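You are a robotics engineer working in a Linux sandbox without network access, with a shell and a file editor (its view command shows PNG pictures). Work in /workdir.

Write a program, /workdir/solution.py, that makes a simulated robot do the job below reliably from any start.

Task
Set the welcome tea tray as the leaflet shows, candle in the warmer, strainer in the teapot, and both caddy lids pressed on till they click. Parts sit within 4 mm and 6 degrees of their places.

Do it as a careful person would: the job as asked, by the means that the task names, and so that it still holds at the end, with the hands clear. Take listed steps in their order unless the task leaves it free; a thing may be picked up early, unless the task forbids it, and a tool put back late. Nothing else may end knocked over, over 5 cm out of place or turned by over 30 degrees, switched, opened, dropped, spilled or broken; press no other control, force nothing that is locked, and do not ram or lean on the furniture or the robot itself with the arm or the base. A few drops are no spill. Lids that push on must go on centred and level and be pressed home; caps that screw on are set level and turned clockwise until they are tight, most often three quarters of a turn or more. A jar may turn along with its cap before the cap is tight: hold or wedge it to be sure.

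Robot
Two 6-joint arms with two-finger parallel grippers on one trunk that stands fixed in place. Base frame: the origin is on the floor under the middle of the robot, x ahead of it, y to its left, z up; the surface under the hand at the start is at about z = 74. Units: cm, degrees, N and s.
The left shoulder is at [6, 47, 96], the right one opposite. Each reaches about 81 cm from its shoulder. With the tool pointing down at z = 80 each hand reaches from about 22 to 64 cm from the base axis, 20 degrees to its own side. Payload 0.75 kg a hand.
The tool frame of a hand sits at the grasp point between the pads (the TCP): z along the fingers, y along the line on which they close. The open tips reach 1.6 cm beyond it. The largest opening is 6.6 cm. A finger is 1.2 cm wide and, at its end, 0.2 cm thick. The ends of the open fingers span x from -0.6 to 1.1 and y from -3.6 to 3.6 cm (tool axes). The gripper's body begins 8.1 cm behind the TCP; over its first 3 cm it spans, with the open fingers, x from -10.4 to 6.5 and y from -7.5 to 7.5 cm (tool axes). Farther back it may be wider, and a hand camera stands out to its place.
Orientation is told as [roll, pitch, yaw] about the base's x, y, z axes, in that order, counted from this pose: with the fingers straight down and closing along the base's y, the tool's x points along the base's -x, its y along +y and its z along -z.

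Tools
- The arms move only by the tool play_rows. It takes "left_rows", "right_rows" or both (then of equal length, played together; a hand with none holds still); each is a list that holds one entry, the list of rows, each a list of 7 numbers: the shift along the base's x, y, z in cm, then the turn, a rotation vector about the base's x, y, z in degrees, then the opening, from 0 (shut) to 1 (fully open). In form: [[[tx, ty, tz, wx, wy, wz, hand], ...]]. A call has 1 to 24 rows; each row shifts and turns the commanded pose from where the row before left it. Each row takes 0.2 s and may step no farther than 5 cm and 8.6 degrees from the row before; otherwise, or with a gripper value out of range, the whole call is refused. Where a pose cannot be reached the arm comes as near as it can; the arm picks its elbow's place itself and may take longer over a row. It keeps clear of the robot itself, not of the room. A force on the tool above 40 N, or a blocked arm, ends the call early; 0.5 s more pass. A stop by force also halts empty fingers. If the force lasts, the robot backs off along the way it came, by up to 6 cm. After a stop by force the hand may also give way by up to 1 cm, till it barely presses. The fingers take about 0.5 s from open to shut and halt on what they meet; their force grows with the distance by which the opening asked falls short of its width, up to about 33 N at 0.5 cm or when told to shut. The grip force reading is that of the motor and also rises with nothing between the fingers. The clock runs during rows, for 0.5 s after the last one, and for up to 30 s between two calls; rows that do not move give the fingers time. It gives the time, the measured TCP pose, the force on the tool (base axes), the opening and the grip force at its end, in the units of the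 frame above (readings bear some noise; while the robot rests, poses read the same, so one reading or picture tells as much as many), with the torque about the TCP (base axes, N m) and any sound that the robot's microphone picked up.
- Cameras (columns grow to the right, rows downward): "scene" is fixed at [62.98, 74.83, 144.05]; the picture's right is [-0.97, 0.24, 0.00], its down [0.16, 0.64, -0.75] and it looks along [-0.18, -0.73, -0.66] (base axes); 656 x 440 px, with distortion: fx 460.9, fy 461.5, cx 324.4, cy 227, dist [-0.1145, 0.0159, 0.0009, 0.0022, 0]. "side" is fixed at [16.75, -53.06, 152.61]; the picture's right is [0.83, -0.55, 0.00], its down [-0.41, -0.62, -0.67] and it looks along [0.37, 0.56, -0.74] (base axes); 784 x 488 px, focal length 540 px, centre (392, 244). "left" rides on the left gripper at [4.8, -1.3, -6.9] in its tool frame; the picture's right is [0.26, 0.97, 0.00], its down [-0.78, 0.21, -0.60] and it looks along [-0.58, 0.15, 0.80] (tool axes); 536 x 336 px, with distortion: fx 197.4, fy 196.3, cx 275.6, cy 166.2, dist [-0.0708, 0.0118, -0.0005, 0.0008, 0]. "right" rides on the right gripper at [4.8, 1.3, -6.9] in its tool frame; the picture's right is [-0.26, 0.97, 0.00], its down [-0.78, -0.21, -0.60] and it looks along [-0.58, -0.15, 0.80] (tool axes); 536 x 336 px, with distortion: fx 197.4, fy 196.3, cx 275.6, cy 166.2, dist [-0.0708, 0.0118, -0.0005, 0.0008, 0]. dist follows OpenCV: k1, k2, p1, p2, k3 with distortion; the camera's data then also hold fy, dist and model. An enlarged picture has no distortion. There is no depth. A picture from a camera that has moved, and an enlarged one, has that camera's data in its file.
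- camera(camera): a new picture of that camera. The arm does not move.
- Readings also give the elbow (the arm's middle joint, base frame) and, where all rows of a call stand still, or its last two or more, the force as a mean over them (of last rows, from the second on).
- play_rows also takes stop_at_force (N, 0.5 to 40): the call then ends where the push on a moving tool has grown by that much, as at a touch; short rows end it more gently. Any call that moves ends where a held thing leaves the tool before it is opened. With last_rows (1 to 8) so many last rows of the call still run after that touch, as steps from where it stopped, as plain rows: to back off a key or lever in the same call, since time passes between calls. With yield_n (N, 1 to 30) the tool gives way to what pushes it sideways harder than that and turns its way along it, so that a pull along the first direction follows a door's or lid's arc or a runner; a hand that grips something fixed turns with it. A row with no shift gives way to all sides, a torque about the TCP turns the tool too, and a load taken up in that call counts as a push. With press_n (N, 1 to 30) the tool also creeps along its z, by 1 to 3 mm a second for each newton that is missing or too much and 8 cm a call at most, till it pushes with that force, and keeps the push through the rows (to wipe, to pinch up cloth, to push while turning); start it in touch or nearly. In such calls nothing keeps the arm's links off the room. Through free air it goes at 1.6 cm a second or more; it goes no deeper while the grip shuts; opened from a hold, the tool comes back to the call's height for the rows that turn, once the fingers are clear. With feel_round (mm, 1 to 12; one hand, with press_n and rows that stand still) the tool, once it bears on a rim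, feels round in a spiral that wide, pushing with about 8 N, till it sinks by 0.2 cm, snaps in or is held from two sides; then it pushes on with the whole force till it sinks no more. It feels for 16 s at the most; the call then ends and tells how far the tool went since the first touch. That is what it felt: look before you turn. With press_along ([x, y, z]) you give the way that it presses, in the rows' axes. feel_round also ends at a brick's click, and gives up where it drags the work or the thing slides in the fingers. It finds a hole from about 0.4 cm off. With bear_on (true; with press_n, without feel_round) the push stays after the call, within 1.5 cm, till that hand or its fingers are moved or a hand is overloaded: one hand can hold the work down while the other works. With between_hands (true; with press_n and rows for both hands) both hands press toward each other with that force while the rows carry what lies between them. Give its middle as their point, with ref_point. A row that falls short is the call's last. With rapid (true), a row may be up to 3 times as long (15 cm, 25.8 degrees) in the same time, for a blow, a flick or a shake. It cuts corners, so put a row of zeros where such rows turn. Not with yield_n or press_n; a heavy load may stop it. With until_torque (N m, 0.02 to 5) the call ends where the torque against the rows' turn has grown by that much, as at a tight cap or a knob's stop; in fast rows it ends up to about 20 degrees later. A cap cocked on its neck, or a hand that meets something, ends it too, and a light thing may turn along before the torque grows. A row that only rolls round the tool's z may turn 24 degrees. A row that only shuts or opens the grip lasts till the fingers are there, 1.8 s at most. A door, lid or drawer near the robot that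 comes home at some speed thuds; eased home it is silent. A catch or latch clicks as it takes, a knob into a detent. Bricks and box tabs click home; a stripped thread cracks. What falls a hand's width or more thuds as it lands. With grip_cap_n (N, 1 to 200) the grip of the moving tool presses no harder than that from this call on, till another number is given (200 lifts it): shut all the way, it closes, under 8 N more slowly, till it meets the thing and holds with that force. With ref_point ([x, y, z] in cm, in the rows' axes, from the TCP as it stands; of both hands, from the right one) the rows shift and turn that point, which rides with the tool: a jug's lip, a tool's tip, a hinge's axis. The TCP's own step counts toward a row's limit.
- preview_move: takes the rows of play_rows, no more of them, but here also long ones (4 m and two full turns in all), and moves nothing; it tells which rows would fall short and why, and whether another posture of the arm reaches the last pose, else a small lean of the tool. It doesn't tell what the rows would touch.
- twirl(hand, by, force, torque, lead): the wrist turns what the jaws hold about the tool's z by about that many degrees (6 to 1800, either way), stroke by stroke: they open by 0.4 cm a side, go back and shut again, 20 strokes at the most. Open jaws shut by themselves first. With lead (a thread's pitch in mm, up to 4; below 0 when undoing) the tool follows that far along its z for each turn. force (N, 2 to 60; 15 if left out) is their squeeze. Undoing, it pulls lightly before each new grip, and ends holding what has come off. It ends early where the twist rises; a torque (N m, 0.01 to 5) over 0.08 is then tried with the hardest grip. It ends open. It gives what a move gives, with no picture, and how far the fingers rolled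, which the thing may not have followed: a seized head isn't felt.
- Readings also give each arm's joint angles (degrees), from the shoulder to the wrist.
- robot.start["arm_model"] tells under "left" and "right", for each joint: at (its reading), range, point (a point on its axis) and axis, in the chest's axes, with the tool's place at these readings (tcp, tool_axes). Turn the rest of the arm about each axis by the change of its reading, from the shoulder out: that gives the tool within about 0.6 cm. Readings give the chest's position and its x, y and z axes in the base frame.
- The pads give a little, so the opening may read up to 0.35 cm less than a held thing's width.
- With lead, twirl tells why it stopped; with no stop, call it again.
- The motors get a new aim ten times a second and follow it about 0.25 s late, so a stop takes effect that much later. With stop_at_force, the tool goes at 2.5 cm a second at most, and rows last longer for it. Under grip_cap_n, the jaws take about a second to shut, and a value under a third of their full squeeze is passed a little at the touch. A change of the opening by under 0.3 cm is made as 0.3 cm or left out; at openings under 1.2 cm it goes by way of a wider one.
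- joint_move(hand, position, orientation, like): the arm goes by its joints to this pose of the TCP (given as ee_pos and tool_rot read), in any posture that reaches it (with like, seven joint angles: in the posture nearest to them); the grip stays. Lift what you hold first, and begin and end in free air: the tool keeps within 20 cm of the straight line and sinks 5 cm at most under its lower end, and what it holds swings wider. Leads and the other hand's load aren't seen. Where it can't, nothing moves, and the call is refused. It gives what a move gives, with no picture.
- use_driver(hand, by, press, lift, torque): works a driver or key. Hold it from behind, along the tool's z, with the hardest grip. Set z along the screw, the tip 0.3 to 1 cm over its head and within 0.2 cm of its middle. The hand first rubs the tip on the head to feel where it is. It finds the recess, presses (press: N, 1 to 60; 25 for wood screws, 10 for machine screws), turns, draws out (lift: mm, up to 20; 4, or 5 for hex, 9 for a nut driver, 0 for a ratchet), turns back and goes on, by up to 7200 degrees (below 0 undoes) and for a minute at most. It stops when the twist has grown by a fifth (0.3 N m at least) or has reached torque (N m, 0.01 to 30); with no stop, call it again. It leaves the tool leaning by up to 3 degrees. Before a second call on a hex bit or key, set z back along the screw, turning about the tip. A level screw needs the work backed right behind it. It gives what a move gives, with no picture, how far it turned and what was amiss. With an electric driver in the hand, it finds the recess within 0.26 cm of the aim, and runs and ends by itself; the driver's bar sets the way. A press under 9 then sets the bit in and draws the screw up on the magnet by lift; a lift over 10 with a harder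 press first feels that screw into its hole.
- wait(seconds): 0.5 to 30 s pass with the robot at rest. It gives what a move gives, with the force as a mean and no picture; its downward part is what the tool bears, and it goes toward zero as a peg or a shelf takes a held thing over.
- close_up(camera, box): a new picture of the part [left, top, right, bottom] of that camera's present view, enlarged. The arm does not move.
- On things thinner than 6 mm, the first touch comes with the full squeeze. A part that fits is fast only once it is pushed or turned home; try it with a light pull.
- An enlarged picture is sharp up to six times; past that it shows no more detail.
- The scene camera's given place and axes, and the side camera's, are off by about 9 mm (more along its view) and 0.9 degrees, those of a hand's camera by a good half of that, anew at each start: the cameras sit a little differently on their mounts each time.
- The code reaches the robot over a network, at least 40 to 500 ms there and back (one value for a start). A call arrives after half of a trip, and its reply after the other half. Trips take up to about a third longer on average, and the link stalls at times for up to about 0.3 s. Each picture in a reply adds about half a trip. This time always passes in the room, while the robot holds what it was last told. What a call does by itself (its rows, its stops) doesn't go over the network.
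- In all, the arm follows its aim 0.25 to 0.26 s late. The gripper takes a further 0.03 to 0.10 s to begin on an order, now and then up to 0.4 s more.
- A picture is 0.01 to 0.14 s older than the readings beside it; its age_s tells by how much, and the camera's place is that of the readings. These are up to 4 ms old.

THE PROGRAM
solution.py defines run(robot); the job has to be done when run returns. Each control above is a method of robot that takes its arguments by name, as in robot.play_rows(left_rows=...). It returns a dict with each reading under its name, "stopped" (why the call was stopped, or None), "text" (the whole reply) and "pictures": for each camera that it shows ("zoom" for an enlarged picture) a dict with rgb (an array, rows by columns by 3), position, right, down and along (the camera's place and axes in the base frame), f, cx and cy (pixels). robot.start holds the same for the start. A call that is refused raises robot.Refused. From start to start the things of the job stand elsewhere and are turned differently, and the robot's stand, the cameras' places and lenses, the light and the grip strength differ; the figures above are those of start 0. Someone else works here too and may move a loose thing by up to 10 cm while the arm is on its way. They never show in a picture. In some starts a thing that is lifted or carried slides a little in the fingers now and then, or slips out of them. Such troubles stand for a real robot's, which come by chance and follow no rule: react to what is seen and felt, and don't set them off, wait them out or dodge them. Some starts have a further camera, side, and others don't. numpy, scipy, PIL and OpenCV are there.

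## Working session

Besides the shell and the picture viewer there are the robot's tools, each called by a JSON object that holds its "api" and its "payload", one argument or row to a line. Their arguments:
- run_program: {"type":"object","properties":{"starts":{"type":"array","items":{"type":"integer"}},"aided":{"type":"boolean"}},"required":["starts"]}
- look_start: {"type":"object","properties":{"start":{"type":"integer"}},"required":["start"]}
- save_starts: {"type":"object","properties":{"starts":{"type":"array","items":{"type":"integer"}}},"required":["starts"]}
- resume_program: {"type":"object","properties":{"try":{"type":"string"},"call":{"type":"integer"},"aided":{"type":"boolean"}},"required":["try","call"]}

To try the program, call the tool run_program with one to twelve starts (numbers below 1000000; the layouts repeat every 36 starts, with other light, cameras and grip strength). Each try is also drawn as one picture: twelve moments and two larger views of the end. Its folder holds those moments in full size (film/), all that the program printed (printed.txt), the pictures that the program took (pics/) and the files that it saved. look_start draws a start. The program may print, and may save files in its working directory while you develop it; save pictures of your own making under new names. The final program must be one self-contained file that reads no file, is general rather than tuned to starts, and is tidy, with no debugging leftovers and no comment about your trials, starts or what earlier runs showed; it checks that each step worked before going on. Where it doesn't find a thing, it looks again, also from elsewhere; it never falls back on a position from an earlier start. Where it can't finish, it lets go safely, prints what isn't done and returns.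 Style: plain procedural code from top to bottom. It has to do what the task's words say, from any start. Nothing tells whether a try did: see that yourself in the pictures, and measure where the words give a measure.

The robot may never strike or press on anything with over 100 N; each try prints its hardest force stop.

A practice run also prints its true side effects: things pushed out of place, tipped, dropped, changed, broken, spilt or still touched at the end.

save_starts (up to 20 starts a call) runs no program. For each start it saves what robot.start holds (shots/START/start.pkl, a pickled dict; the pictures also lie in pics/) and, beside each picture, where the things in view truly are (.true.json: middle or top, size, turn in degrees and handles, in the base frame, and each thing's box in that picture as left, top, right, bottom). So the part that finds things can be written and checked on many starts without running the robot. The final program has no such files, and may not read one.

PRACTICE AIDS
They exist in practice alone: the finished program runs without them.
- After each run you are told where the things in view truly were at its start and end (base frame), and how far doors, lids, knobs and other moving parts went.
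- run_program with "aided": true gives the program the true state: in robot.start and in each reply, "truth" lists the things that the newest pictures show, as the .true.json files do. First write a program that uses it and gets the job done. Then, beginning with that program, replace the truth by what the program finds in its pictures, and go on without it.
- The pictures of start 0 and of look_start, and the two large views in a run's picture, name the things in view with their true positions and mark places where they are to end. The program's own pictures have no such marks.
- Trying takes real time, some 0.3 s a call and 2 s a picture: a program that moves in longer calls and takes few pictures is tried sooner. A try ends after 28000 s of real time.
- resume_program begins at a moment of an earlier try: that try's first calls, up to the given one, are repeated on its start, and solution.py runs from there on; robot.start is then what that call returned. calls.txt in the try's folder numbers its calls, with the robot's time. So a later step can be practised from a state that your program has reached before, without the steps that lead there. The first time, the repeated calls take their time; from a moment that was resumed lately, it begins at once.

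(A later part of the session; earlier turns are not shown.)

```bash
cd /workdir; sed -n 38,78p src/d_arms.py; cat src/f_find.py
```

```text
    shoulder = np.arctan2(np.hypot(x, y), z) - np.arctan2(FOREARM * np.sin(elbow), UPPER_ARM + FOREARM * np.cos(elbow))
    waist, shoulder, elbow = np.degrees([np.arctan2(y, x), shoulder, elbow])
    M = (rot("z", waist) @ rot("y", shoulder + elbow)).swapaxes(-1, -2) @ T[..., :3, :3]
    twist, pitch, roll = np.degrees([np.arctan2(M[..., 1, 2], M[..., 0, 2]), np.arccos(np.clip(M[..., 2, 2], -1, 1)),
                                     np.arctan2(M[..., 2, 1], -M[..., 2, 0])])
    return np.stack([SIDE[hand] * waist, shoulder - BEND, elbow + BEND, SIDE[hand] * twist, pitch, SIDE[hand] * roll], -1)


def true_tool(hand, q=None, errors=None):
    """Where the fingers truly are at these readings."""
    errors = ARMS[hand]["errors"] if errors is None else errors
    return arm_poses(hand, (ARMS[hand]["q"] if q is None else q) + errors[:6])[1] @ nudged(np.eye(4), errors[6:])


def readings_for(hand, T):
    """The readings at which the fingers truly have these poses."""
    errors = ARMS[hand]["errors"]
    return joint_angles(hand, T @ inverse(nudged(np.eye(4), errors[6:]))) - errors[:6]


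def within_reach(hand, T, elbow=LOWEST[2]):
    """Readings for the poses, or for the nearest ones toward the shoulder that leave the elbow bent so far."""
    back = unit((SHOULDER[hand] - T[..., :3, 3] + HAND * T[..., :3, 2]) * (1, 1, 0))
    pull, step = np.full(T.shape[:-2], 12.75), 6.4
    for _ in range(8):
        q = readings_for(hand, shifted(T, (pull - step)[..., None] * back))
        pull, step = pull - step * ((q[..., 2] >= elbow) & (q[..., 1] <= HIGHEST[1])), step / 2
    return np.clip(readings_for(hand, shifted(T, pull[..., None] * back)), LOWEST - 3, HIGHEST + 3)


def with_bent_elbow(hand, T, ends):
    """Readings for poses on a way. Away from its ends the elbow stays bent: a straight arm reads false forces."""
    gaps = [np.linalg.norm(T[..., :3, 3] - true_tool(hand, q)[:3, 3], axis=-1) for q in ends]
    return within_reach(hand, T, np.min([q[2] + 4 * gap for q, gap in zip(ends, gaps)], 0).clip(LOWEST[2], 36))


def tool_pose(place, azimuth, tilt=0.0):
    """Fingers down, closing level, then tilted toward the azimuth. The camera is on the far side from it."""
    return pose(rot("z", azimuth) @ rot("y", -tilt) @ DOWN, place)




# ------------------------------------------------------------------ finding things afresh

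AREA = np.array([(22.0, -60.0), (88.0, 52.0)])
# The circles (radius, height) by which a kind of thing is spotted.
CIRCLES = {"warmer": [(4.59, 4.2), (4.24, 4.2)], "teapot": [(3.0, 7.4), (2.56, 7.4)],
           "ring": [(4.6, 0.9), (1.98, 0.9)], "cup": [(2.89, 5.1), (2.59, 5.1)], "strainer": [(3.0, 4.2), (2.19, 5.1)],
           "caddy": [(1.99, 6.0)], "lid": [(2.7, 0.9)], "cap": [(2.3, 1.6)], "milk": [(1.82, 2.5)],
           "candle": [(1.89, 1.6)]}
# Where on a thing to take its colour (radius, height), and that colour beside the table's, in logarithms:
# red less green, blue less green, brightness.
COLOURS = {"warmer": ([(1, 0.4), (3, 0.8), (4.59, 2), (4.22, 3)], (-0.16, -0.01, -0.1)),
           "teapot": ([(4.66, 4.75), (4.15, 5.82), (2.8, 7.4)], (-0.17, 0.0, 0.1)),
           "ring": ([(2.5, 0.87), (4, 0.87)], (-0.04, 0.09, 0.1)),
           "cup": ([(2.75, 5.2), (2.78, 3.5), (2.55, 4.4)], (-0.03, 0.05, 0.25)),
           "strainer": ([(2.35, 2), (2.3, 5), (2.75, 4.18), (2.19, 4)], (-0.03, 0.09, 0.1)),
           "green": ([(2.19, 0.7), (2.19, 4.1)], (-0.4, -0.26, -0.9)),
           "red": ([(2.19, 0.7), (2.19, 4.1)], (0.7, 0.0, -0.9)),
           "lid": ([(1.7, 1.31), (2.3, 1.13)], (-0.17, 0.01, 0.25)),
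           "cap": ([(0.8, 1.6), (1.7, 1.6)], (0.17, -0.62, -0.2)),
           "milk": ([(1.2, 2.5), (1.5, 2.5)], (-0.4, 0.5, -0.15)),
           "candle": ([(0.8, 1.6), (1.4, 1.6)], (-0.02, 0.04, 0.55))}


def grid(area, cell, height):
    x, y = np.meshgrid(np.arange(area[0, 0], area[1, 0], cell), np.arange(area[0, 1], area[1, 1], cell), indexing="ij")
    return np.stack([x, y, np.full_like(x, height)], -1).astype(np.float32)


def colours_at(view, points):
    """Colours beside the table's, and which of the points are in sight."""
    pixels = project(view, points)
    r, g, b = np.moveaxis(np.log(lookup(view["rgb"], pixels) + np.float32(8)), -1, 0)
    colours = np.stack([r - g, b - g, (r + g + b) / 3], -1) - ARMS[view["hand"]].get("table", 0)
    return colours, in_sight(view, points, pixels)


def learn_table_colour(hand, views):
    ARMS[hand]["table"] = 0
    samples = [colours_at(view, grid(np.array([(30, -42), (72, 42)]), 1.0, TABLE)) for view in views]
    ARMS[hand]["table"] = np.median(np.vstack([colours[seen] for colours, seen in samples]), 0)


@functools.cache
def tray_templates():
    x, y = np.mgrid[-19:19.1:0.8, -19:19.1:0.8] - 0.1
    templates = []
    for yaw in range(0, 360, 6):
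        u, v = np.moveaxis(np.stack([x, y], -1) @ rot("z", yaw)[:2, :2], -1, 0)
        out = np.maximum(abs(u) - TRAY_HALF[0], abs(v) - TRAY_HALF[1])
        floor = np.any([np.hypot(u - a, v - b) < r for name, (a, b, r) in RECESSES.items() if KINDS[name] != "caddy"], 0)
        wood, cork = (out < 0) - 1.5 * ((out > 0) & (out < 2.5)), (out < 0) * (floor - 0.25)
        templates.append((yaw, np.dstack([wood, 2 * cork]).astype(np.float32) / float((out < 0).sum())))
    return templates


def spot_tray(view):
    """The likeliest pose of the tray in this view, by its brown wood and the cork in its recesses, and a score."""
    points = grid(AREA + [(-19, -19), (19, 19)], 0.8, TABLE + TRAY_DECK)
    colours, seen = colours_at(view, points)
    wood = np.clip(colours[..., 0] / 0.07 - 0.8, 0, 1) * seen
    cork = wood * np.clip(colours[..., 2] / 0.2 + 1.6, 0, 1)
    image, best = np.dstack([wood - 0.4 * seen, cork]).astype(np.float32), (-1, None)
    for yaw, template in tray_templates():
        _, score, _, (j, i) = cv2.minMaxLoc(cv2.matchTemplate(image, template, cv2.TM_CCORR))
        if score > best[0]:
            best = score, upright(*points[i + 24, j + 24, :2], yaw=yaw)
    return best


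def edge_field(views, points):
    """Edge directions in a level plane as doubled angles, summed over the views, and how many views see each point."""
    field, count = np.zeros(points.shape[:2] + (2,), np.float32), np.zeros(points.shape[:2], np.float32)
    for view in views:
        pixels = project(view, points)
        steep = unit(view["pose"][:3, 3].astype(np.float32) - points)[..., 2]
        seen = cv2.erode(in_sight(view, points, pixels).astype(np.float32), np.ones((3, 3))) * steep ** 2
        image = cv2.GaussianBlur(lookup(view["log"], pixels), (0, 0), 0.6)
        gx, gy = cv2.Sobel(image, -1, 0, 1) / 8, cv2.Sobel(image, -1, 1, 0) / 8
        xx, yy, xy = (np.einsum("ijk,ijk->ij", a, b) for a, b in ((gx, gx), (gy, gy), (gx, gy)))
        field += np.dstack([xx - yy, 2 * xy]) * (seen / (xx + yy + 0.035 ** 2))[..., None]
        count += seen
    return field, count


def circle_spots(views, kinds, area, floor, cell=0.22):
    """For each kind the places, best first, where the views show its circles."""
    fields, spots = {}, {}
    for kind in kinds:
        score = 0
        for radius, height in CIRCLES[kind]:
            points = grid(area, cell, floor + height)
            if height not in fields:
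                fields[height] = edge_field(views, points)
            field, count = fields[height]
            x, y = np.mgrid[-25:26, -25:26] * cell
            band, angle = np.exp(-0.5 * ((np.hypot(x, y) - radius) / 0.12) ** 2), 2 * np.arctan2(y, x)
            band /= band.sum()
            match = sum(cv2.filter2D(field[..., k], -1, band * wave(angle)) for k, wave in enumerate((np.cos, np.sin)))
            score = score + match / (cv2.filter2D(count, -1, band) + 0.25) / len(CIRCLES[kind])
        peaks = np.argwhere((score == cv2.dilate(score, np.ones((9, 9)))) & (score > 0.15))
        peaks = sorted(peaks, key=lambda peak: -score[tuple(peak)])[:14]
        spots[kind] = [(float(score[tuple(peak)]), points[tuple(peak)][:2]) for peak in peaks]
    return spots


def colour_match(views, thing):
    """From 1 where the thing's place has its colour down to 0."""
    probes, colour = COLOURS.get(thing["name"]) or COLOURS[thing["kind"]]
    points = np.vstack([circle(0, 0, z, r, 0.5)[0] for r, z in probes])
    points, taken = apply(thing["pose"], points), []
    for view in views:
        colours, seen = colours_at(view, points)
        if seen.any():
            taken.append(colours[seen][~hidden(points[seen], view["pose"][:3, 3], [thing])])
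    if sum(map(len, taken)) < 5:
        return 0.0
    miss = np.vstack(taken) - colour
    tolerance = 0.045 + 0.3 * np.hypot(*colour[:2])
    return float(np.exp(-0.5 * ((miss[:, :2] ** 2).sum(1) / tolerance ** 2 + (miss[:, 2] / 0.5) ** 2)).mean())


def teapot_turn(views, T):
    """T turned so that handle and spout lie where the views show green and their edges."""
    middles = np.vstack([along(np.array(a), np.array(b), 0.3) for tube in TUBES for a, b in zip(tube, tube[1:])])
    middles = middles[abs(middles[:, 0]) > 5.2]
    turns = T @ pose(rot("z", np.arange(0, 360, 2.0)))
    points, score = apply(turns, np.c_[middles[:, 0], np.zeros(len(middles)), middles[:, 1]]), 0
    body = {"kind": "teapot", "pose": T}
    for view in views:
        colours, seen = colours_at(view, points)
        green = np.exp(-0.5 * ((colours[..., :2] - COLOURS["teapot"][1][:2]) ** 2).sum(-1) / 0.07 ** 2)
        score = score + np.where(seen, green, 0.4).mean(1)
    return turns[np.argmax(score)]


def overlaps(thing, others):
    own = section(thing["kind"])[:, 0].max()
    for other in others:
        if other["kind"] == "tray":
            local = apply(inverse(other["pose"]), thing["pose"][:3, 3])
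            if local[2] < 0.3 and (abs(local[:2]) < np.add(TRAY_HALF, own - 0.8)).all():
                return True
        elif np.hypot(*(middle_of(thing) - middle_of(other))[:2]) < own + section(other["kind"])[:, 0].max() - 0.9:
            return True
    return False


def spot_things(views, names, area=AREA, floor=TABLE):
    """Looks for these things standing on a level. Gives the poses of those that the views show."""
    spots, guesses = circle_spots(views, {KINDS[name] for name in names}, area, floor), []
    others = [thing for thing in standing() if thing["name"] not in names and not thing["lost"]]
    for name in names:
        for score, (x, y) in spots[KINDS[name]]:
            guess = {"name": name, "kind": KINDS[name], "pose": upright(x, y, floor)}
            if not overlaps(guess, others):
                guesses.append((score * colour_match(views, guess) ** 0.5, guess))
    chosen = {}
    for score, guess in sorted(guesses, key=lambda pair: -pair[0]):
        if score > 0.17 and guess["name"] not in chosen and not overlaps(guess, chosen.values()):
            chosen[guess["name"]] = dict(guess, score=score)
    if "teapot" in chosen:
        chosen["teapot"]["pose"] = teapot_turn(views, chosen["teapot"]["pose"])
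    return chosen


def spot_fallen(views, thing, area, cell=7.0):
    """Poses, best first, at which the views show the outline of this thing on its side or on its head."""
    kind, others = thing["kind"], [other for other in standing(thing) if not other["lost"]]
    tray, shifts = THINGS["tray"]["pose"], grid(np.array([(-1, -1), (1, 1)]) * cell / 2, 0.5, 0).reshape(-1, 3)
    found = []
    for floor in (TABLE, TABLE + TRAY_DECK):
        for place in grid(area + cell / 2, cell, floor).reshape(-1, 3):
            on_tray = (abs(apply(inverse(tray), place + shifts)[:, :2]) < TRAY_HALF).all(1)
            free = shifts[(room(place + shifts + 2 * UP, others, 2.0, SOLID) > 1.0) & (on_tray == (floor > TABLE))]
            points = place + free[::4] + 2 * UP
            sights = [(in_sight(view, points, project(view, points)) & ~hidden(points, view["pose"][:3, 3], others)).sum()
                      / np.linalg.norm(view["pose"][:3, 3] - place) for view in views if len(points)]
            seen = [views[k] for k in np.argsort(sights)[-3:] if sights[k] > 0]
            for lean in LEANS[kind] if seen else ():
                for yaw in range(0, 360, 15) if lean < 180 else (0,):
                    guess = {"kind": kind, "pose": resting(kind, place, lean, yaw)}
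                    scores = sum(outline_scores(view, guess, free) - 0.3 for view in seen) / (len(seen) + 0.5)
                    found.append((scores.max(), dict(guess, pose=shifted(guess["pose"], free[scores.argmax()]))))
    chosen = []
    for _, guess in sorted(found, key=lambda pair: -pair[0])[:60]:
        if all(np.linalg.norm((guess["pose"] - other["pose"])[:3, 2:] * (3, 1)) > 2 for other in chosen):
            chosen.append(guess)
    return chosen[:6]


def map_clutter(views):
    """Marks where something other than the job's things stands: no view shows bare table there."""
    points = grid(AREA, 0.5, TABLE)
    bare, seen_by = np.zeros(points.shape[:2]), np.zeros(points.shape[:2])
    for view in views:
        colours, seen = colours_at(view, points)
        seen &= unit(view["pose"][:3, 3] - points)[..., 2] > 0.5
        bare += seen & (np.hypot(colours[..., 0], colours[..., 1]) < 0.06) & (abs(colours[..., 2] + 0.2) < 0.5)
        seen_by += seen
    taken = bare < 0.12 * seen_by + 0.5
    front = np.argmax((~taken).mean(1) > 0.4)
    for thing in standing():
        local = apply(inverse(thing["pose"]), points)
        taken &= np.min([distance(thing["kind"], local + UP * z) for z in np.arange(0.3, 8)], 0) > 1.3
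        taken &= np.hypot(local[..., 0], local[..., 1]) > (5 if thing["kind"] == "teapot" else 0)
        taken &= np.hypot(local[..., 0], local[..., 1]) > extent(thing["kind"])[0] * (thing["kind"] not in ("tray", "teapot"))
    taken[:front + 3] = False
    taken = cv2.morphologyEx(taken.astype(np.uint8), cv2.MORPH_OPEN, np.ones((2, 2), np.uint8))
    taken = cv2.morphologyEx(taken, cv2.MORPH_CLOSE, np.ones((5, 5), np.uint8))
    WORLD.update(clutter=cv2.distanceTransform(1 - taken, cv2.DIST_L2, 5) * 0.5 - 0.5, front=float(points[front, 0, 0]))
```

```bash
cd /workdir; cat src/g_plan.py src/h_survey.py
```

```text
# ------------------------------------------------------------------ planning grips and ways

# How a thing is taken: how far beside its axis (a wall is pinched), how far below its top the fingertips go, its
# width there, the opening on the way, the squeeze, and the hand's greatest tilt.
Grip = collections.namedtuple("Grip", "beside depth width opening squeeze tilt")
GRIPS = {"warmer": Grip(4.4, 1.6, 0.37, 2.6, 200, 36), "candle": Grip(0, 0.65, 3.78, 5.2, 15, 42),
         "ring": Grip(3.22, 0.7, 0.25, 2.2, 200, 36), "teapot": Grip(0, 0.55, 6.0, 6.6, 200, 42),
         "strainer": Grip(0, 0.57, 4.92, 6.2, 20, 48), "lid": Grip(0, 1.2, 1.6, 3.4, 25, 48),
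         "caddy": Grip(0, 2.6, 4.38, 6.0, 20, 54), "cap": Grip(0, 1.15, 4.7, 6.2, 15, 54),
         "cup": Grip(0, 1.5, 5.75, 6.6, 20, 54), "milk": Grip(0, 1.1, 3.6, 5.0, 7, 54),
         "tray": Grip(0, 0.45, TRAY_RIM, 2.4, 200, 30)}
# Where a round thing can be held across its axis, whichever way that points: height over the foot, and width.
WAISTS = {"cup": [(2.8, 5.5), (4.1, 5.65)], "strainer": [(1.3, 4.7), (2.2, 4.7), (4.75, 4.92)],
          "caddy": [(1.5, 4.38), (3.0, 4.38), (4.2, 4.38)], "milk": [(1.4, 3.4)], "candle": [(0.9, 3.78)],
          "cap": [(0.8, 4.7)], "lid": [(0.85, 5.4)]}
# How far the pads may go past the axis in such a hold, and what that costs.
OVERREACH = {0.5: 0.0, 0.0: 1.0, -0.7: 10.0, -1.3: 18.0}
# In the tool frame: the point of the pads that grips, and the corner of the shut fingertips that presses.
PAD, TIP = np.array([0.55, 0, 1.3]), np.array([0.8, 0, 1.6])
PUSHES = (10, 18, 26, 34, 42)
TILTS, AZIMUTHS = np.arange(0, 55, 3.0), np.arange(0, 360, 10.0)
# The fingers open by this much at the least: to let go of a thing, and to get round it.
LET_GO, GET_ROUND = 0.5, 0.7
# A pose of the hand that costs more than this is a tight one.
TIGHT = 10.0
CLUTTER_HEIGHT = 9.0
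# The robot's own stand reaches this far ahead and this high.
STAND = (21.0, 85.0)


@functools.cache
def grip_poses(kind):
    """The tool's poses in the thing's frame, by side, tilt and azimuth."""
    grip = GRIPS[kind]
    sides = (1, -1) if grip.beside else (0,)
    side, tilt, azimuth = np.meshgrid(sides, TILTS[TILTS <= grip.tilt], AZIMUTHS, indexing="ij")
    R = rot("z", azimuth) @ rot("y", -tilt) @ DOWN
    height = extent(kind)[1] - grip.depth + R[..., 2, :] @ (PAD - (FINGER[0, 2], 0, FINGER[0, 0]))
    return pose(R, (side * grip.beside)[..., None] * R[..., 1] + height[..., None] * UP - R @ PAD)


def room(points, things, reach=5.0, fill=ROOFED):
    """How far points are from the table, the stand, the clutter (taller at the back) and these things."""
    ahead, high = points[..., 0], points[..., 2] - TABLE
    clutter = lookup(WORLD["clutter"], (points[..., 1::-1] - AREA[0, ::-1]) / 0.5)
    clutter = np.maximum(clutter, high - CLUTTER_HEIGHT - 2 * (ahead - 75).clip(0))
    stand = np.maximum(ahead - STAND[0], points[..., 2] - STAND[1])
    gaps = np.minimum(np.minimum(high, clutter), np.minimum(stand, reach))
    for thing in things:
        (x, y, z), (radius, height) = middle_of(thing), span_of(thing)
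        near = (abs(points[..., 0] - x) < radius + reach) & (abs(points[..., 1] - y) < radius + reach)
        near &= points[..., 2] < z + height + reach
        if near.any():
            gap = distance(thing["kind"], apply(inverse(thing["pose"]), points[near]), fill)
            gaps[near] = np.minimum(gaps[near], gap)
    return gaps


def finger_points(width, step=0.25):
    """Points on the fingers' edges and faces, from the tips upward."""
    corners = finger_sections(np.r_[np.arange(1.6, -3.5, -step), -4.1, -4.7, -6, -7.2], width).swapaxes(0, 1)
    return np.concatenate([corners, (corners + np.roll(corners, 1, 2)) / 2], 2).reshape(-1, 3)


def body_room(hand, tools, things):
    """How far hand and forearm stay from everything at these poses of the tool."""
    elbows = arm_poses(hand, joint_angles(hand, tools))[0]
    wrists = tools[:, :3, 3] - HAND * tools[:, :3, 2]
    forearms = wrists[:, None] + np.linspace(0.15, 1, 6)[:, None] * (elbows - wrists)[:, None]
    balls = np.concatenate([apply(tools, BALLS[:, :3]), forearms], 1)
    return (room(balls, things, 7.0, SOLID) - np.r_[BALLS[:, 3], [3.5] * 6]).min(1)


def posture_costs(hand, tools):
    """Low where the joints are well within their ranges and the arm is not stretched; infinite out of reach."""
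    q = readings_for(hand, tools)
    spare = (UPPER_ARM + FOREARM) * (1 - np.cos(np.radians(q[..., 2] - BEND).clip(0) / 2))
    limits = np.minimum(q - LOWEST, HIGHEST - q)[..., [1, 3, 4, 5]].min(-1)
    costs = 1.2 / (spare + 0.1) + 3 / np.maximum(limits, 0.1) + (q[..., 3] / 70) ** 2 + (q[..., 5] / 170) ** 2
    return np.where((spare > 0.25) & (limits > 1) & (q[..., 2] < 135), costs, np.inf)


def hold_costs(hand, tools, width, lift, others, own=(), margin=-0.12):
    """What these poses of the tool cost, with the fingers so far open, and to be left straight upward."""
    costs = (posture_costs(hand, tools) + posture_costs(hand, raised(tools, lift))) / 2
    able = np.isfinite(costs)
    if able.any():
        points = finger_points(width)
        fingers = (room(apply(tools[able], points), others, 1.5) + 0.15 * (points[:, 2] > 0.8)).min(1)
        gaps = np.minimum(fingers, body_room(hand, tools[able], others + list(own)) / 2 - 0.1)
        costs[able] += np.where(gaps > margin, 0.5 / np.maximum(gaps, 0.04) + 50 * (0.04 - gaps).clip(0), np.inf)
    return costs


def grip_costs(hand, thing, T, width, lift):
    """What each way of holding the thing costs, were it at the pose T and to be lifted straight from there."""
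    tools, others = T @ grip_poses(thing["kind"]), standing(thing, *riders(thing))
    tilts = TILTS[:tools.shape[1], None] / GRIPS[thing["kind"]].tilt
    return hold_costs(hand, tools, width, lift, others, [dict(thing, pose=T)]) + tilts ** 2


def release_width(thing):
    return min((thing["rule"] if thing.get("held") else GRIPS[thing["kind"]]).width + LET_GO, OPEN)


def free_spots(thing, count=14):
    """Bare places on the table, clear of everything else, where the thing can be set down for a new grip."""
    points = grid(np.array([(WORLD["front"], -38), (72, 38)]), 1.5, TABLE + 1.0).reshape(-1, 3).astype(float)
    flat = [dict(other, pose=raised(other["pose"], TABLE - other["pose"][2, 3])) for other in standing(thing)]
    flat.append({"kind": "tray", "pose": WORLD.get("tray goal", THINGS["tray"]["pose"])})
    gaps = np.min([distance(other["kind"], apply(inverse(other["pose"]), points), SOLID) for other in flat], 0)
    gaps = np.minimum(gaps, lookup(WORLD["clutter"], (points[:, 1::-1] - AREA[0, ::-1]) / 0.5))
    gaps = np.minimum(gaps, points[:, 0] - WORLD["front"] - 0.5) - span_of(thing)[0]
    reaches = np.array([np.linalg.norm(points[:, :2] - SHOULDER[hand][:2], axis=1) for hand in HANDS])
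    spots = []
    for reach in (reaches.max(0), reaches[0], reaches[1]):
        worth = np.where(gaps > 0.3, np.minimum(gaps, 3.5) - np.maximum(reach - 50, 0) / 4, -np.inf)
        for _ in range(count // 3 + 1):
            if np.isfinite(worth.max()):
                best = points[np.argmax(worth)]
                worth[np.linalg.norm(points - best, axis=1) < 4] = -np.inf
                if not any(np.array_equal(best[:2], T[:2, 3]) for T in spots):
                    spots.append(upright(*best[:2]))
    return spots


def best_leg(kind, before, after):
    """The cheapest grip for both ends: its cost and its index at each end. Round things may turn on the way."""
    if kind == "teapot":
        index = np.unravel_index(np.argmin(before + after), before.shape)
        return (before + after)[index], index, index
    sums = before.min(2) + after.min(2)
    index = np.unravel_index(np.argmin(sums), sums.shape)
    return sums[index], index + (before[index].argmin(),), index + (after[index].argmin(),)


def plan_leg(thing, place, rise, detour=False):
    """The next leg of a thing's way to its place: straight there, or to a free spot for a better grip."""
    kind, grip = thing["kind"], GRIPS[thing["kind"]]
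    openings = (grip.opening, min(grip.width + GET_ROUND, OPEN))
    both = {hand: np.array([grip_costs(hand, thing, levelled(thing["pose"]), width, 2.0) + 4 * k
                            for k, width in enumerate(openings)]) for hand in HANDS}
    before = {hand: both[hand].min(0) for hand in HANDS}
    after = {hand: grip_costs(hand, thing, place, release_width(thing), rise + 0.5) for hand in HANDS}
    legs = [(*best_leg(kind, before[hand], after[hand] + (np.inf if detour else 0)), hand, place) for hand in HANDS]
    floor = min(before[hand].min() for hand in HANDS) + min(after[hand].min() for hand in HANDS)
    if detour or min(leg[0] for leg in legs) > floor + 5:
        for spot in free_spots(thing):
            between = {hand: grip_costs(hand, thing, spot, grip.opening, 2.0) for hand in HANDS}
            for turn in range(len(AZIMUTHS)) if kind == "teapot" else (0,):
                turned = {hand: np.roll(between[hand], -turn, 2) for hand in HANDS}
                rest = min(best_leg(kind, turned[hand], after[hand])[0] for hand in HANDS) + 2.5
                for hand in HANDS:
                    cost, first, second = best_leg(kind, before[hand], turned[hand])
                    legs.append((cost + (min(rest, 40) if detour else rest), first, second, hand,
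                                 spot @ pose(rot("z", AZIMUTHS[turn]))))
    cost, first, second, hand, end = min(legs, key=lambda leg: leg[0])
    return {"cost": cost, "hand": hand, "grip": grip_poses(kind)[first], "spot": None if end is place else end,
            "rule": grip._replace(opening=openings[both[hand][(slice(None), *first)].argmin()]), "from above": True}


@functools.cache
def holds_across(kind):
    """Every hold across a round thing's axis: the tool's poses by hold and azimuth, the widths, and the costs."""
    holds = []
    for (height, width), pitch, beyond in itertools.product(WAISTS[kind], range(-180, 180, 6), OVERREACH):
        T = tool_pose(height * UP, 0, pitch) @ pose(p=(0, 0, beyond) - PAD)
        if distance(kind, apply(T, finger_points(width + 0.3))).min() > -0.05:
            holds.append((pose(rot("z", AZIMUTHS)) @ T, width, OVERREACH[beyond]))
    return [np.array(column) for column in zip(*holds)]


def costs_across(hand, thing, tools, opening):
    """What these poses of the tool cost in a hold across the thing's axis."""
    tilts = np.degrees(np.arccos(np.clip(-tools[..., 2, 2], -1, 1)))
    costs = (tilts / 45) ** 2 + (tools[..., 2, 1] / 0.3) ** 2 + np.where(tilts < 64, 0, np.inf)
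    able = np.isfinite(costs)
    costs[able] += hold_costs(hand, tools[able], opening, 2.0, standing(thing))
    return costs


def plan_turn(thing):
    """The next leg for a thing that has fallen over or is hard to reach: to a free spot, upright or on its side."""
    kind, (grips, widths, extra) = thing["kind"], holds_across(thing["kind"])
    rule = GRIPS[kind]._replace(depth=2.5, opening=min(2 * extent(kind)[0] + 1.3, OPEN))
    tools = thing["pose"] @ grips
    before = {hand: 0.7 * costs_across(hand, thing, tools, rule.opening) + extra[:, None]
              + 0.3 * costs_across(hand, thing, tools @ pose(p=(0, 0, -4)), rule.opening) for hand in HANDS}
    best = {"cost": np.inf}
    for spot in free_spots(thing, 3):
        # The teapot's lid cannot be turned all the way: it drops upright from a slant.
        ends = np.array([resting(kind, spot[:3, 3], lean, np.arange(0, 360, 20.0))
                         for lean in (35 if kind == "lid" else 0, LEANS[kind][0])])
        tools = ends[:, :, None, None] @ grips[:, ::len(AZIMUTHS) // 2]
        after = {hand: costs_across(hand, thing, tools, rule.opening).min(3) for hand in HANDS}
        rest = np.min([(after[hand][1] + after[hand][0].min(0) + extra).min(1) for hand in HANDS], 0) + 5
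        for hand in HANDS:
            costs = before[hand].min(1) + after[hand] + np.array([np.zeros_like(rest), rest])[..., None]
            stage, yaw, hold = np.unravel_index(costs.argmin(), costs.shape)
            if costs.min() < best["cost"]:
                best = {"cost": costs.min(), "hand": hand, "grip": grips[hold, before[hand][hold].argmin()],
                        "spot": ends[stage, yaw], "rule": rule._replace(width=widths[hold]), "from above": False}
    return best


def plan_end(thing, places, rise, any_turn):
    """Which of these places suits the grip on a held thing best, and turned which way. None if none does."""
    turns = pose(rot("z", np.arange(0, 360, 5.0) if any_turn else np.zeros(1)))
    ends = (np.reshape(places, (-1, 1, 4, 4)) @ turns).reshape(-1, 4, 4)
    tools = ends @ inverse(thing["grip"])
    level = abs(tools[:, 2, 1]) < abs(tools[:, 2, 1]).min(initial=1) + 0.06
    costs = hold_costs(thing["hand"], tools[level], release_width(thing), rise + 0.5, standing(*riders(thing)),
                       margin=-0.2)
    return ends[level][costs.argmin()] if np.isfinite(costs).any() else None


def hardest_place(T):
    """What it costs to get at the worst place in the leaflet's order, with the tray at the pose T."""
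    filled, worst = [{"kind": "tray", "pose": T}], 0.0
    for step in STEPS:
        ends = [{"kind": KINDS[place], "pose": T @ seat_pose(place)} for place in step]
        for place, end in zip(step, ends):
            tools = end["pose"] @ grip_poses(end["kind"])[:, ::2 - (place == "candle")]
            worst = max(worst, min(hold_costs(hand, tools, release_width(end), SEATS[place][2] + 0.5, filled, [end]).min()
                                   for hand in HANDS))
            if worst > 1.5 * TIGHT:
                return np.inf
        filled += ends
    return worst


def swept_by_tray(end):
    """Points on the tray's sides on its way to this pose."""
    start, corners = THINGS["tray"]["pose"], np.array([(1, 1), (-1, 1), (-1, -1), (1, -1), (1, 1)]) * TRAY_HALF
    sides = [along(np.r_[a, z], np.r_[b, z], 0.7) for a, b in zip(corners, corners[1:]) for z in (0.4, 1.2, TRAY_TOP)]
    return np.vstack([apply(nudged(start, difference(end, start) * share), np.vstack(sides)) for share in (0.3, 0.65, 1)])


def in_the_way(points, gap):
    """The loose things that come so near to these points."""
    return [thing for thing in standing() if thing["kind"] != "tray" and not thing["seat"]
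            and distance(thing["kind"], apply(inverse(thing["pose"]), points)).min() < gap]


def plan_tray():
    """A pose close to the tray's first one from which all places can be filled in order. None if it is to stay."""
    T, home = THINGS["tray"]["pose"], WORLD["tray home"]
    best = (hardest_place(T), home if np.linalg.norm((T - home)[:3, 3]) > 4.8 else None)
    if best[0] < TIGHT:
        return None
    options = []
    for shift in [np.zeros(3)] + [rot("z", bearing) @ (far, 0, 0) for far in (2.2, 4.0) for bearing in range(90, 271, 30)]:
        for turn in range(-24, 25, 8):
            end = nudged(home, np.r_[shift, 0, 0, turn])
            points, step = swept_by_tray(end), difference(end, T)
            effort, hindering = np.linalg.norm(step[:3]) + abs(step[5]) / 3, in_the_way(points, 0.8)
            free = room(points[points[:, 2] > TABLE + 2], []).min() > 0.5
            if effort > 1 and free and not any(thing.get("stuck") for thing in hindering):
                options.append((effort + 3 * len(hindering), end))
    for _, end in sorted(options, key=lambda option: option[0]):
        cost = hardest_place(end)
        if cost < 0.6 * TIGHT:
            return end
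        best = (cost + 3, end) if cost + 3 < best[0] else best
    return best[1]


def plan_pinch(end):
    """The hand and the grip on the rim with which the tray slides to this pose with little twisting."""
    tray, (x, y) = THINGS["tray"], np.subtract(TRAY_HALF, TRAY_RIM / 2)
    places = np.array([upright(u, v, 0) for u in np.linspace(-12, 12, 7) for v in (-y, y)]
                      + [upright(u, v, 0, 90) for u in (-x, x) for v in np.linspace(-7.5, 7.5, 5)])
    grips = places[:, None, None] @ grip_poses("tray")[0, :, ::len(AZIMUTHS) // 2]
    step = difference(inverse(tray["pose"]) @ end, np.eye(4))
    slide = unit(np.r_[step[:2], 12 * np.radians(step[5])])
    twists = abs(12 * slide[2] - np.cross(places[:, :3, 3], slide * (1, 1, 0))[:, 2])
    costs = np.array([sum(hold_costs(hand, T @ grips, GRIPS["tray"].opening, 2.0, standing(tray), [dict(tray, pose=T)])
                          for T in (tray["pose"], end)) + twists[:, None, None] / 3
                      + (TILTS[:grips.shape[1], None] / 20) ** 2 for hand in HANDS])
    best = np.unravel_index(costs.argmin(), costs.shape)
    note("pinch", HANDS[best[0]], places[best[1], :2, 3], "tilt", TILTS[best[2]], "cost %.1f" % costs[best], "twist %.1f" % twists[best[1]])  #D
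    if not np.isfinite(costs[best]):
        raise Trouble("no hand gets at the tray")
    return HANDS[best[0]], grips[best[1:]]


def carried_points(hand):
    """Points on the fingers, and round what they hold, in the tool's frame."""
    points = [finger_points(max(ARMS[hand]["width"], ARMS[hand]["opening"] * OPEN), 1.2)]
    for thing in THINGS.values():
        if thing["held"] and thing["hand"] == hand:
            radius, height = extent(thing["kind"])
            rings = [(radius / 2, 0), (radius, 2.0 if thing["kind"] == "teapot" else 0), (radius, height)]
            points += [apply(thing["grip"], circle(0, 0, z, r, 1.2)[0]) for r, z in rings]
    return np.vstack(points)


def clear_levels(hand, tools, ends):
    """How high each pose on these ways has to be raised to pass over everything; less is asked near the ends."""
    points, things = carried_points(hand), standing()
    to_end = np.min([np.linalg.norm((tools - true_tool(hand, q))[..., :2, 3], axis=-1) for q in ends], 0)
    margin = np.minimum(1.0 + 0.3 * to_end, 2.2) if held_thing() else 2.4
    lift, step = np.full(tools.shape[:-2], 31.5), 16.0
    for _ in range(6):
        T = true_tool(hand, with_bent_elbow(hand, raised(tools, lift - step), ends)).reshape(-1, 4, 4)
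        gaps = np.minimum(room(apply(T, points), things, 2.5).min(1), body_room(hand, T, things))
        lift, step = lift - step * (gaps.reshape(lift.shape) > margin), step / 2
    return np.where(lift > 0, tools[..., 2, 3] + lift, 0)


def way_over(hand, goal):
    """Up, across and down to the goal. What is held goes round tall things if it can, so as to stay low."""
    ends, start = [ARMS[hand]["q"], within_reach(hand, goal)], true_tool(hand)
    count = int((abs(ends[1] - ends[0]) * (1, 1, 0.6, 0.3, 0.4, 0.2)).max() / 1.5) + 4
    tools = true_tool(hand, np.linspace(*ends, count))[None]
    if held_thing():
        low = raised(tools, min(start[2, 3], goal[2, 3]) - tools[..., 2, 3])
        bulges = np.outer([0, 0.15, -0.15, 0.3, -0.3, 0.45, -0.45], np.sin(np.linspace(0, np.pi, count)))
        tools = np.concatenate([tools, shifted(low, bulges[..., None] * np.cross(UP, (goal - start)[:3, 3]))])
    levels = clear_levels(hand, tools, ends)
    levels[:, [0, -1]] = np.maximum(levels[:, [0, -1]], (start[2, 3], goal[2, 3]))
    apart = abs(np.subtract.outer(np.arange(count), np.arange(count)))
    slack = np.where(np.isin(np.arange(count), (0, count - 1)), 0, 2)
    levels = (levels[:, None] - (apart - slack).clip(0) * (1.3 if held_thing() else 0.8)).max(2)
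    tools = raised(tools, (levels - tools[..., 2, 3]).clip(0))
    ways = with_bent_elbow(hand, tools, ends)
    places = true_tool(hand, ways)[..., :3, 3]
    heights = places[:, 1:, 2] - min(start[2, 3], goal[2, 3]) + 3
    costs = (np.linalg.norm(np.diff(places, axis=1), axis=2) * heights).sum(1)
    over_table = places[..., 0].min(1) > min(places[0, :, 0].min() - 0.5, WORLD["front"] + 4)
    good = over_table & (abs(np.diff(ways, axis=1)).max((1, 2)) < 16)
    best = np.where(good | (np.arange(len(ways)) == 0), costs, np.inf).argmin()
    up, down = (with_bent_elbow(hand, raised(T, np.linspace(0, lift, int(abs(lift) / 1.5) + 2)), ends)
                for T, lift in ((start, tools[best, 0, 2, 3] - start[2, 3]), (goal, tools[best, -1, 2, 3] - goal[2, 3])))
    return [*up[1:], *ways[best, 1:-1], *down[::-1]]


# ------------------------------------------------------------------ the first look round

# Where a hand looks from: bearing from its shoulder toward the middle, distance, height, tilt, turn.
PARKED = (0, 32, 102, -10, 0)
LOOKOUTS = [(16, 58, 98, 10, 30), (28, 60, 98, 15, -30), (44, 58, 98, 10, 10), (46, 40, 102, -15, -30),
            (30, 42, 100, -10, 50), (20, 33, 100, -15, 0)]
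LAPS = [(0, 0, 0, 0, 0), (-6, -2, -1, 0, -25), (5, -4, -1, -5, 20)]


def lookout(hand, bearing, reach, height, tilt, turn):
    place = SHOULDER[hand] + rot("z", SIDE[hand] * bearing) @ (reach, 0, height - SHOULDER[hand][2])
    return tool_pose(place, SIDE[hand] * (bearing + turn), tilt)


def travel(robot, hand, goal, pace=1.0):
    """Takes a hand over all things to the goal, with the other hand out of its way."""
    for other in HANDS:
        if other != hand and not ARMS[other]["parked"]:
            park(robot, other)
    ARMS[hand]["parked"] = False
    if ARMS[hand]["astray"]:
        move(robot, hand, with_bent_elbow(hand, raised(true_tool(hand), np.arange(1, 5.0)), [ARMS[hand]["q"]]), 0.5)
        go_by_joints(robot, hand, arm_poses(hand, ARMS[hand]["aim"])[1])
    move(robot, hand, way_over(hand, goal), pace)


def open_on_the_way(robot, hand, width=OPEN):
    """Sets the opening for the coming moves. First the hand rises, if the fingers have no room for it."""
    lifts = np.arange(0, 12.0)
    gaps = room(apply(raised(true_tool(hand), lifts), finger_points(width, 1.2)), standing()).min(1)
    if width > ARMS[hand]["width"] + 0.3 and gaps[0] < 1.0 < gaps.max():
        rise_by(robot, hand, lifts[np.argmax(gaps > 1.0)])
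    ARMS[hand]["opening"] = width / OPEN


def park(robot, hand):
    open_on_the_way(robot, hand)
    move(robot, hand, way_over(hand, lookout(hand, *PARKED)))
    ARMS[hand]["parked"] = True


def walk_round(robot, lap):
    """Takes a picture from each lookout of both hands; each lap from other sides. The arms begin and end parked."""
    views = []
    for hand in HANDS:
        for numbers in np.vstack([np.add(LOOKOUTS, LAPS[lap % len(LAPS)]), PARKED]):
            move(robot, hand, [joint_angles(hand, lookout(hand, *numbers))])
            views.append(take_view(robot, hand))
    return views


def start_up(robot):
    for store in (THINGS, WORLD, SOUNDS):
        store.clear()
    WORLD["doubt"] = np.eye(24 + 6 * len(KINDS))
    for hand in HANDS:
        ARMS[hand] = {"errors": np.zeros(12), "opening": 1.0, "parked": True}
    for hand in HANDS:
        go_by_joints(robot, hand, lookout(hand, *PARKED))


def calibrate(views):
    """Finds the tray and, from how it shows in the views, the errors of both arms. False if it does not show."""
    for hand in HANDS:
        own = [view for view in views if view["hand"] == hand]
        calibrate_mount(hand, own)
        learn_table_colour(hand, [prepare(view) for view in own])
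    spotted = sorted(((spot_tray(view), view) for view in views), key=lambda pair: -pair[0][0])
    T = spotted[0][0][1]
    for tries in (4000, 1000):
        tray = put_on_map("tray", T, 2.0 if tries > 1000 else 0.5)
        for hand in HANDS:
            forget(hand, np.diag(np.r_[OFFSETS, SLACK] ** 2))
        good = {view["hand"] for (score, _), view in spotted if score > 0.25 and agreement(observe(view, tries)) > 0.5}
        T = tray["pose"]
    return len(good) == len(HANDS)


def map_things(views):
    """Finds the things that are not on the map yet, and refines everything with them."""
    for _ in range(2):
        missing = [name for name in KINDS if name not in THINGS]
        if missing:
            for name, guess in spot_things(views, missing).items():
                put_on_map(name, guess["pose"])
            for view in views:
                observe(view)
    map_clutter(views)


def survey(robot):
    """Calibrates the arms and maps the table, with more laps if something does not show."""
    views = []
    for lap in range(len(LAPS)):
        new = walk_round(robot, lap)
        views += new
        if "clutter" in WORLD or calibrate(views):
            for view in new:
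                prepare(view)
            map_things(views)
            WORLD["tray home"] = THINGS["tray"]["pose"]
            if len(THINGS) == len(KINDS):
                break
    for view in views: snapshot(view)  #D
    return "clutter" in WORLD
```

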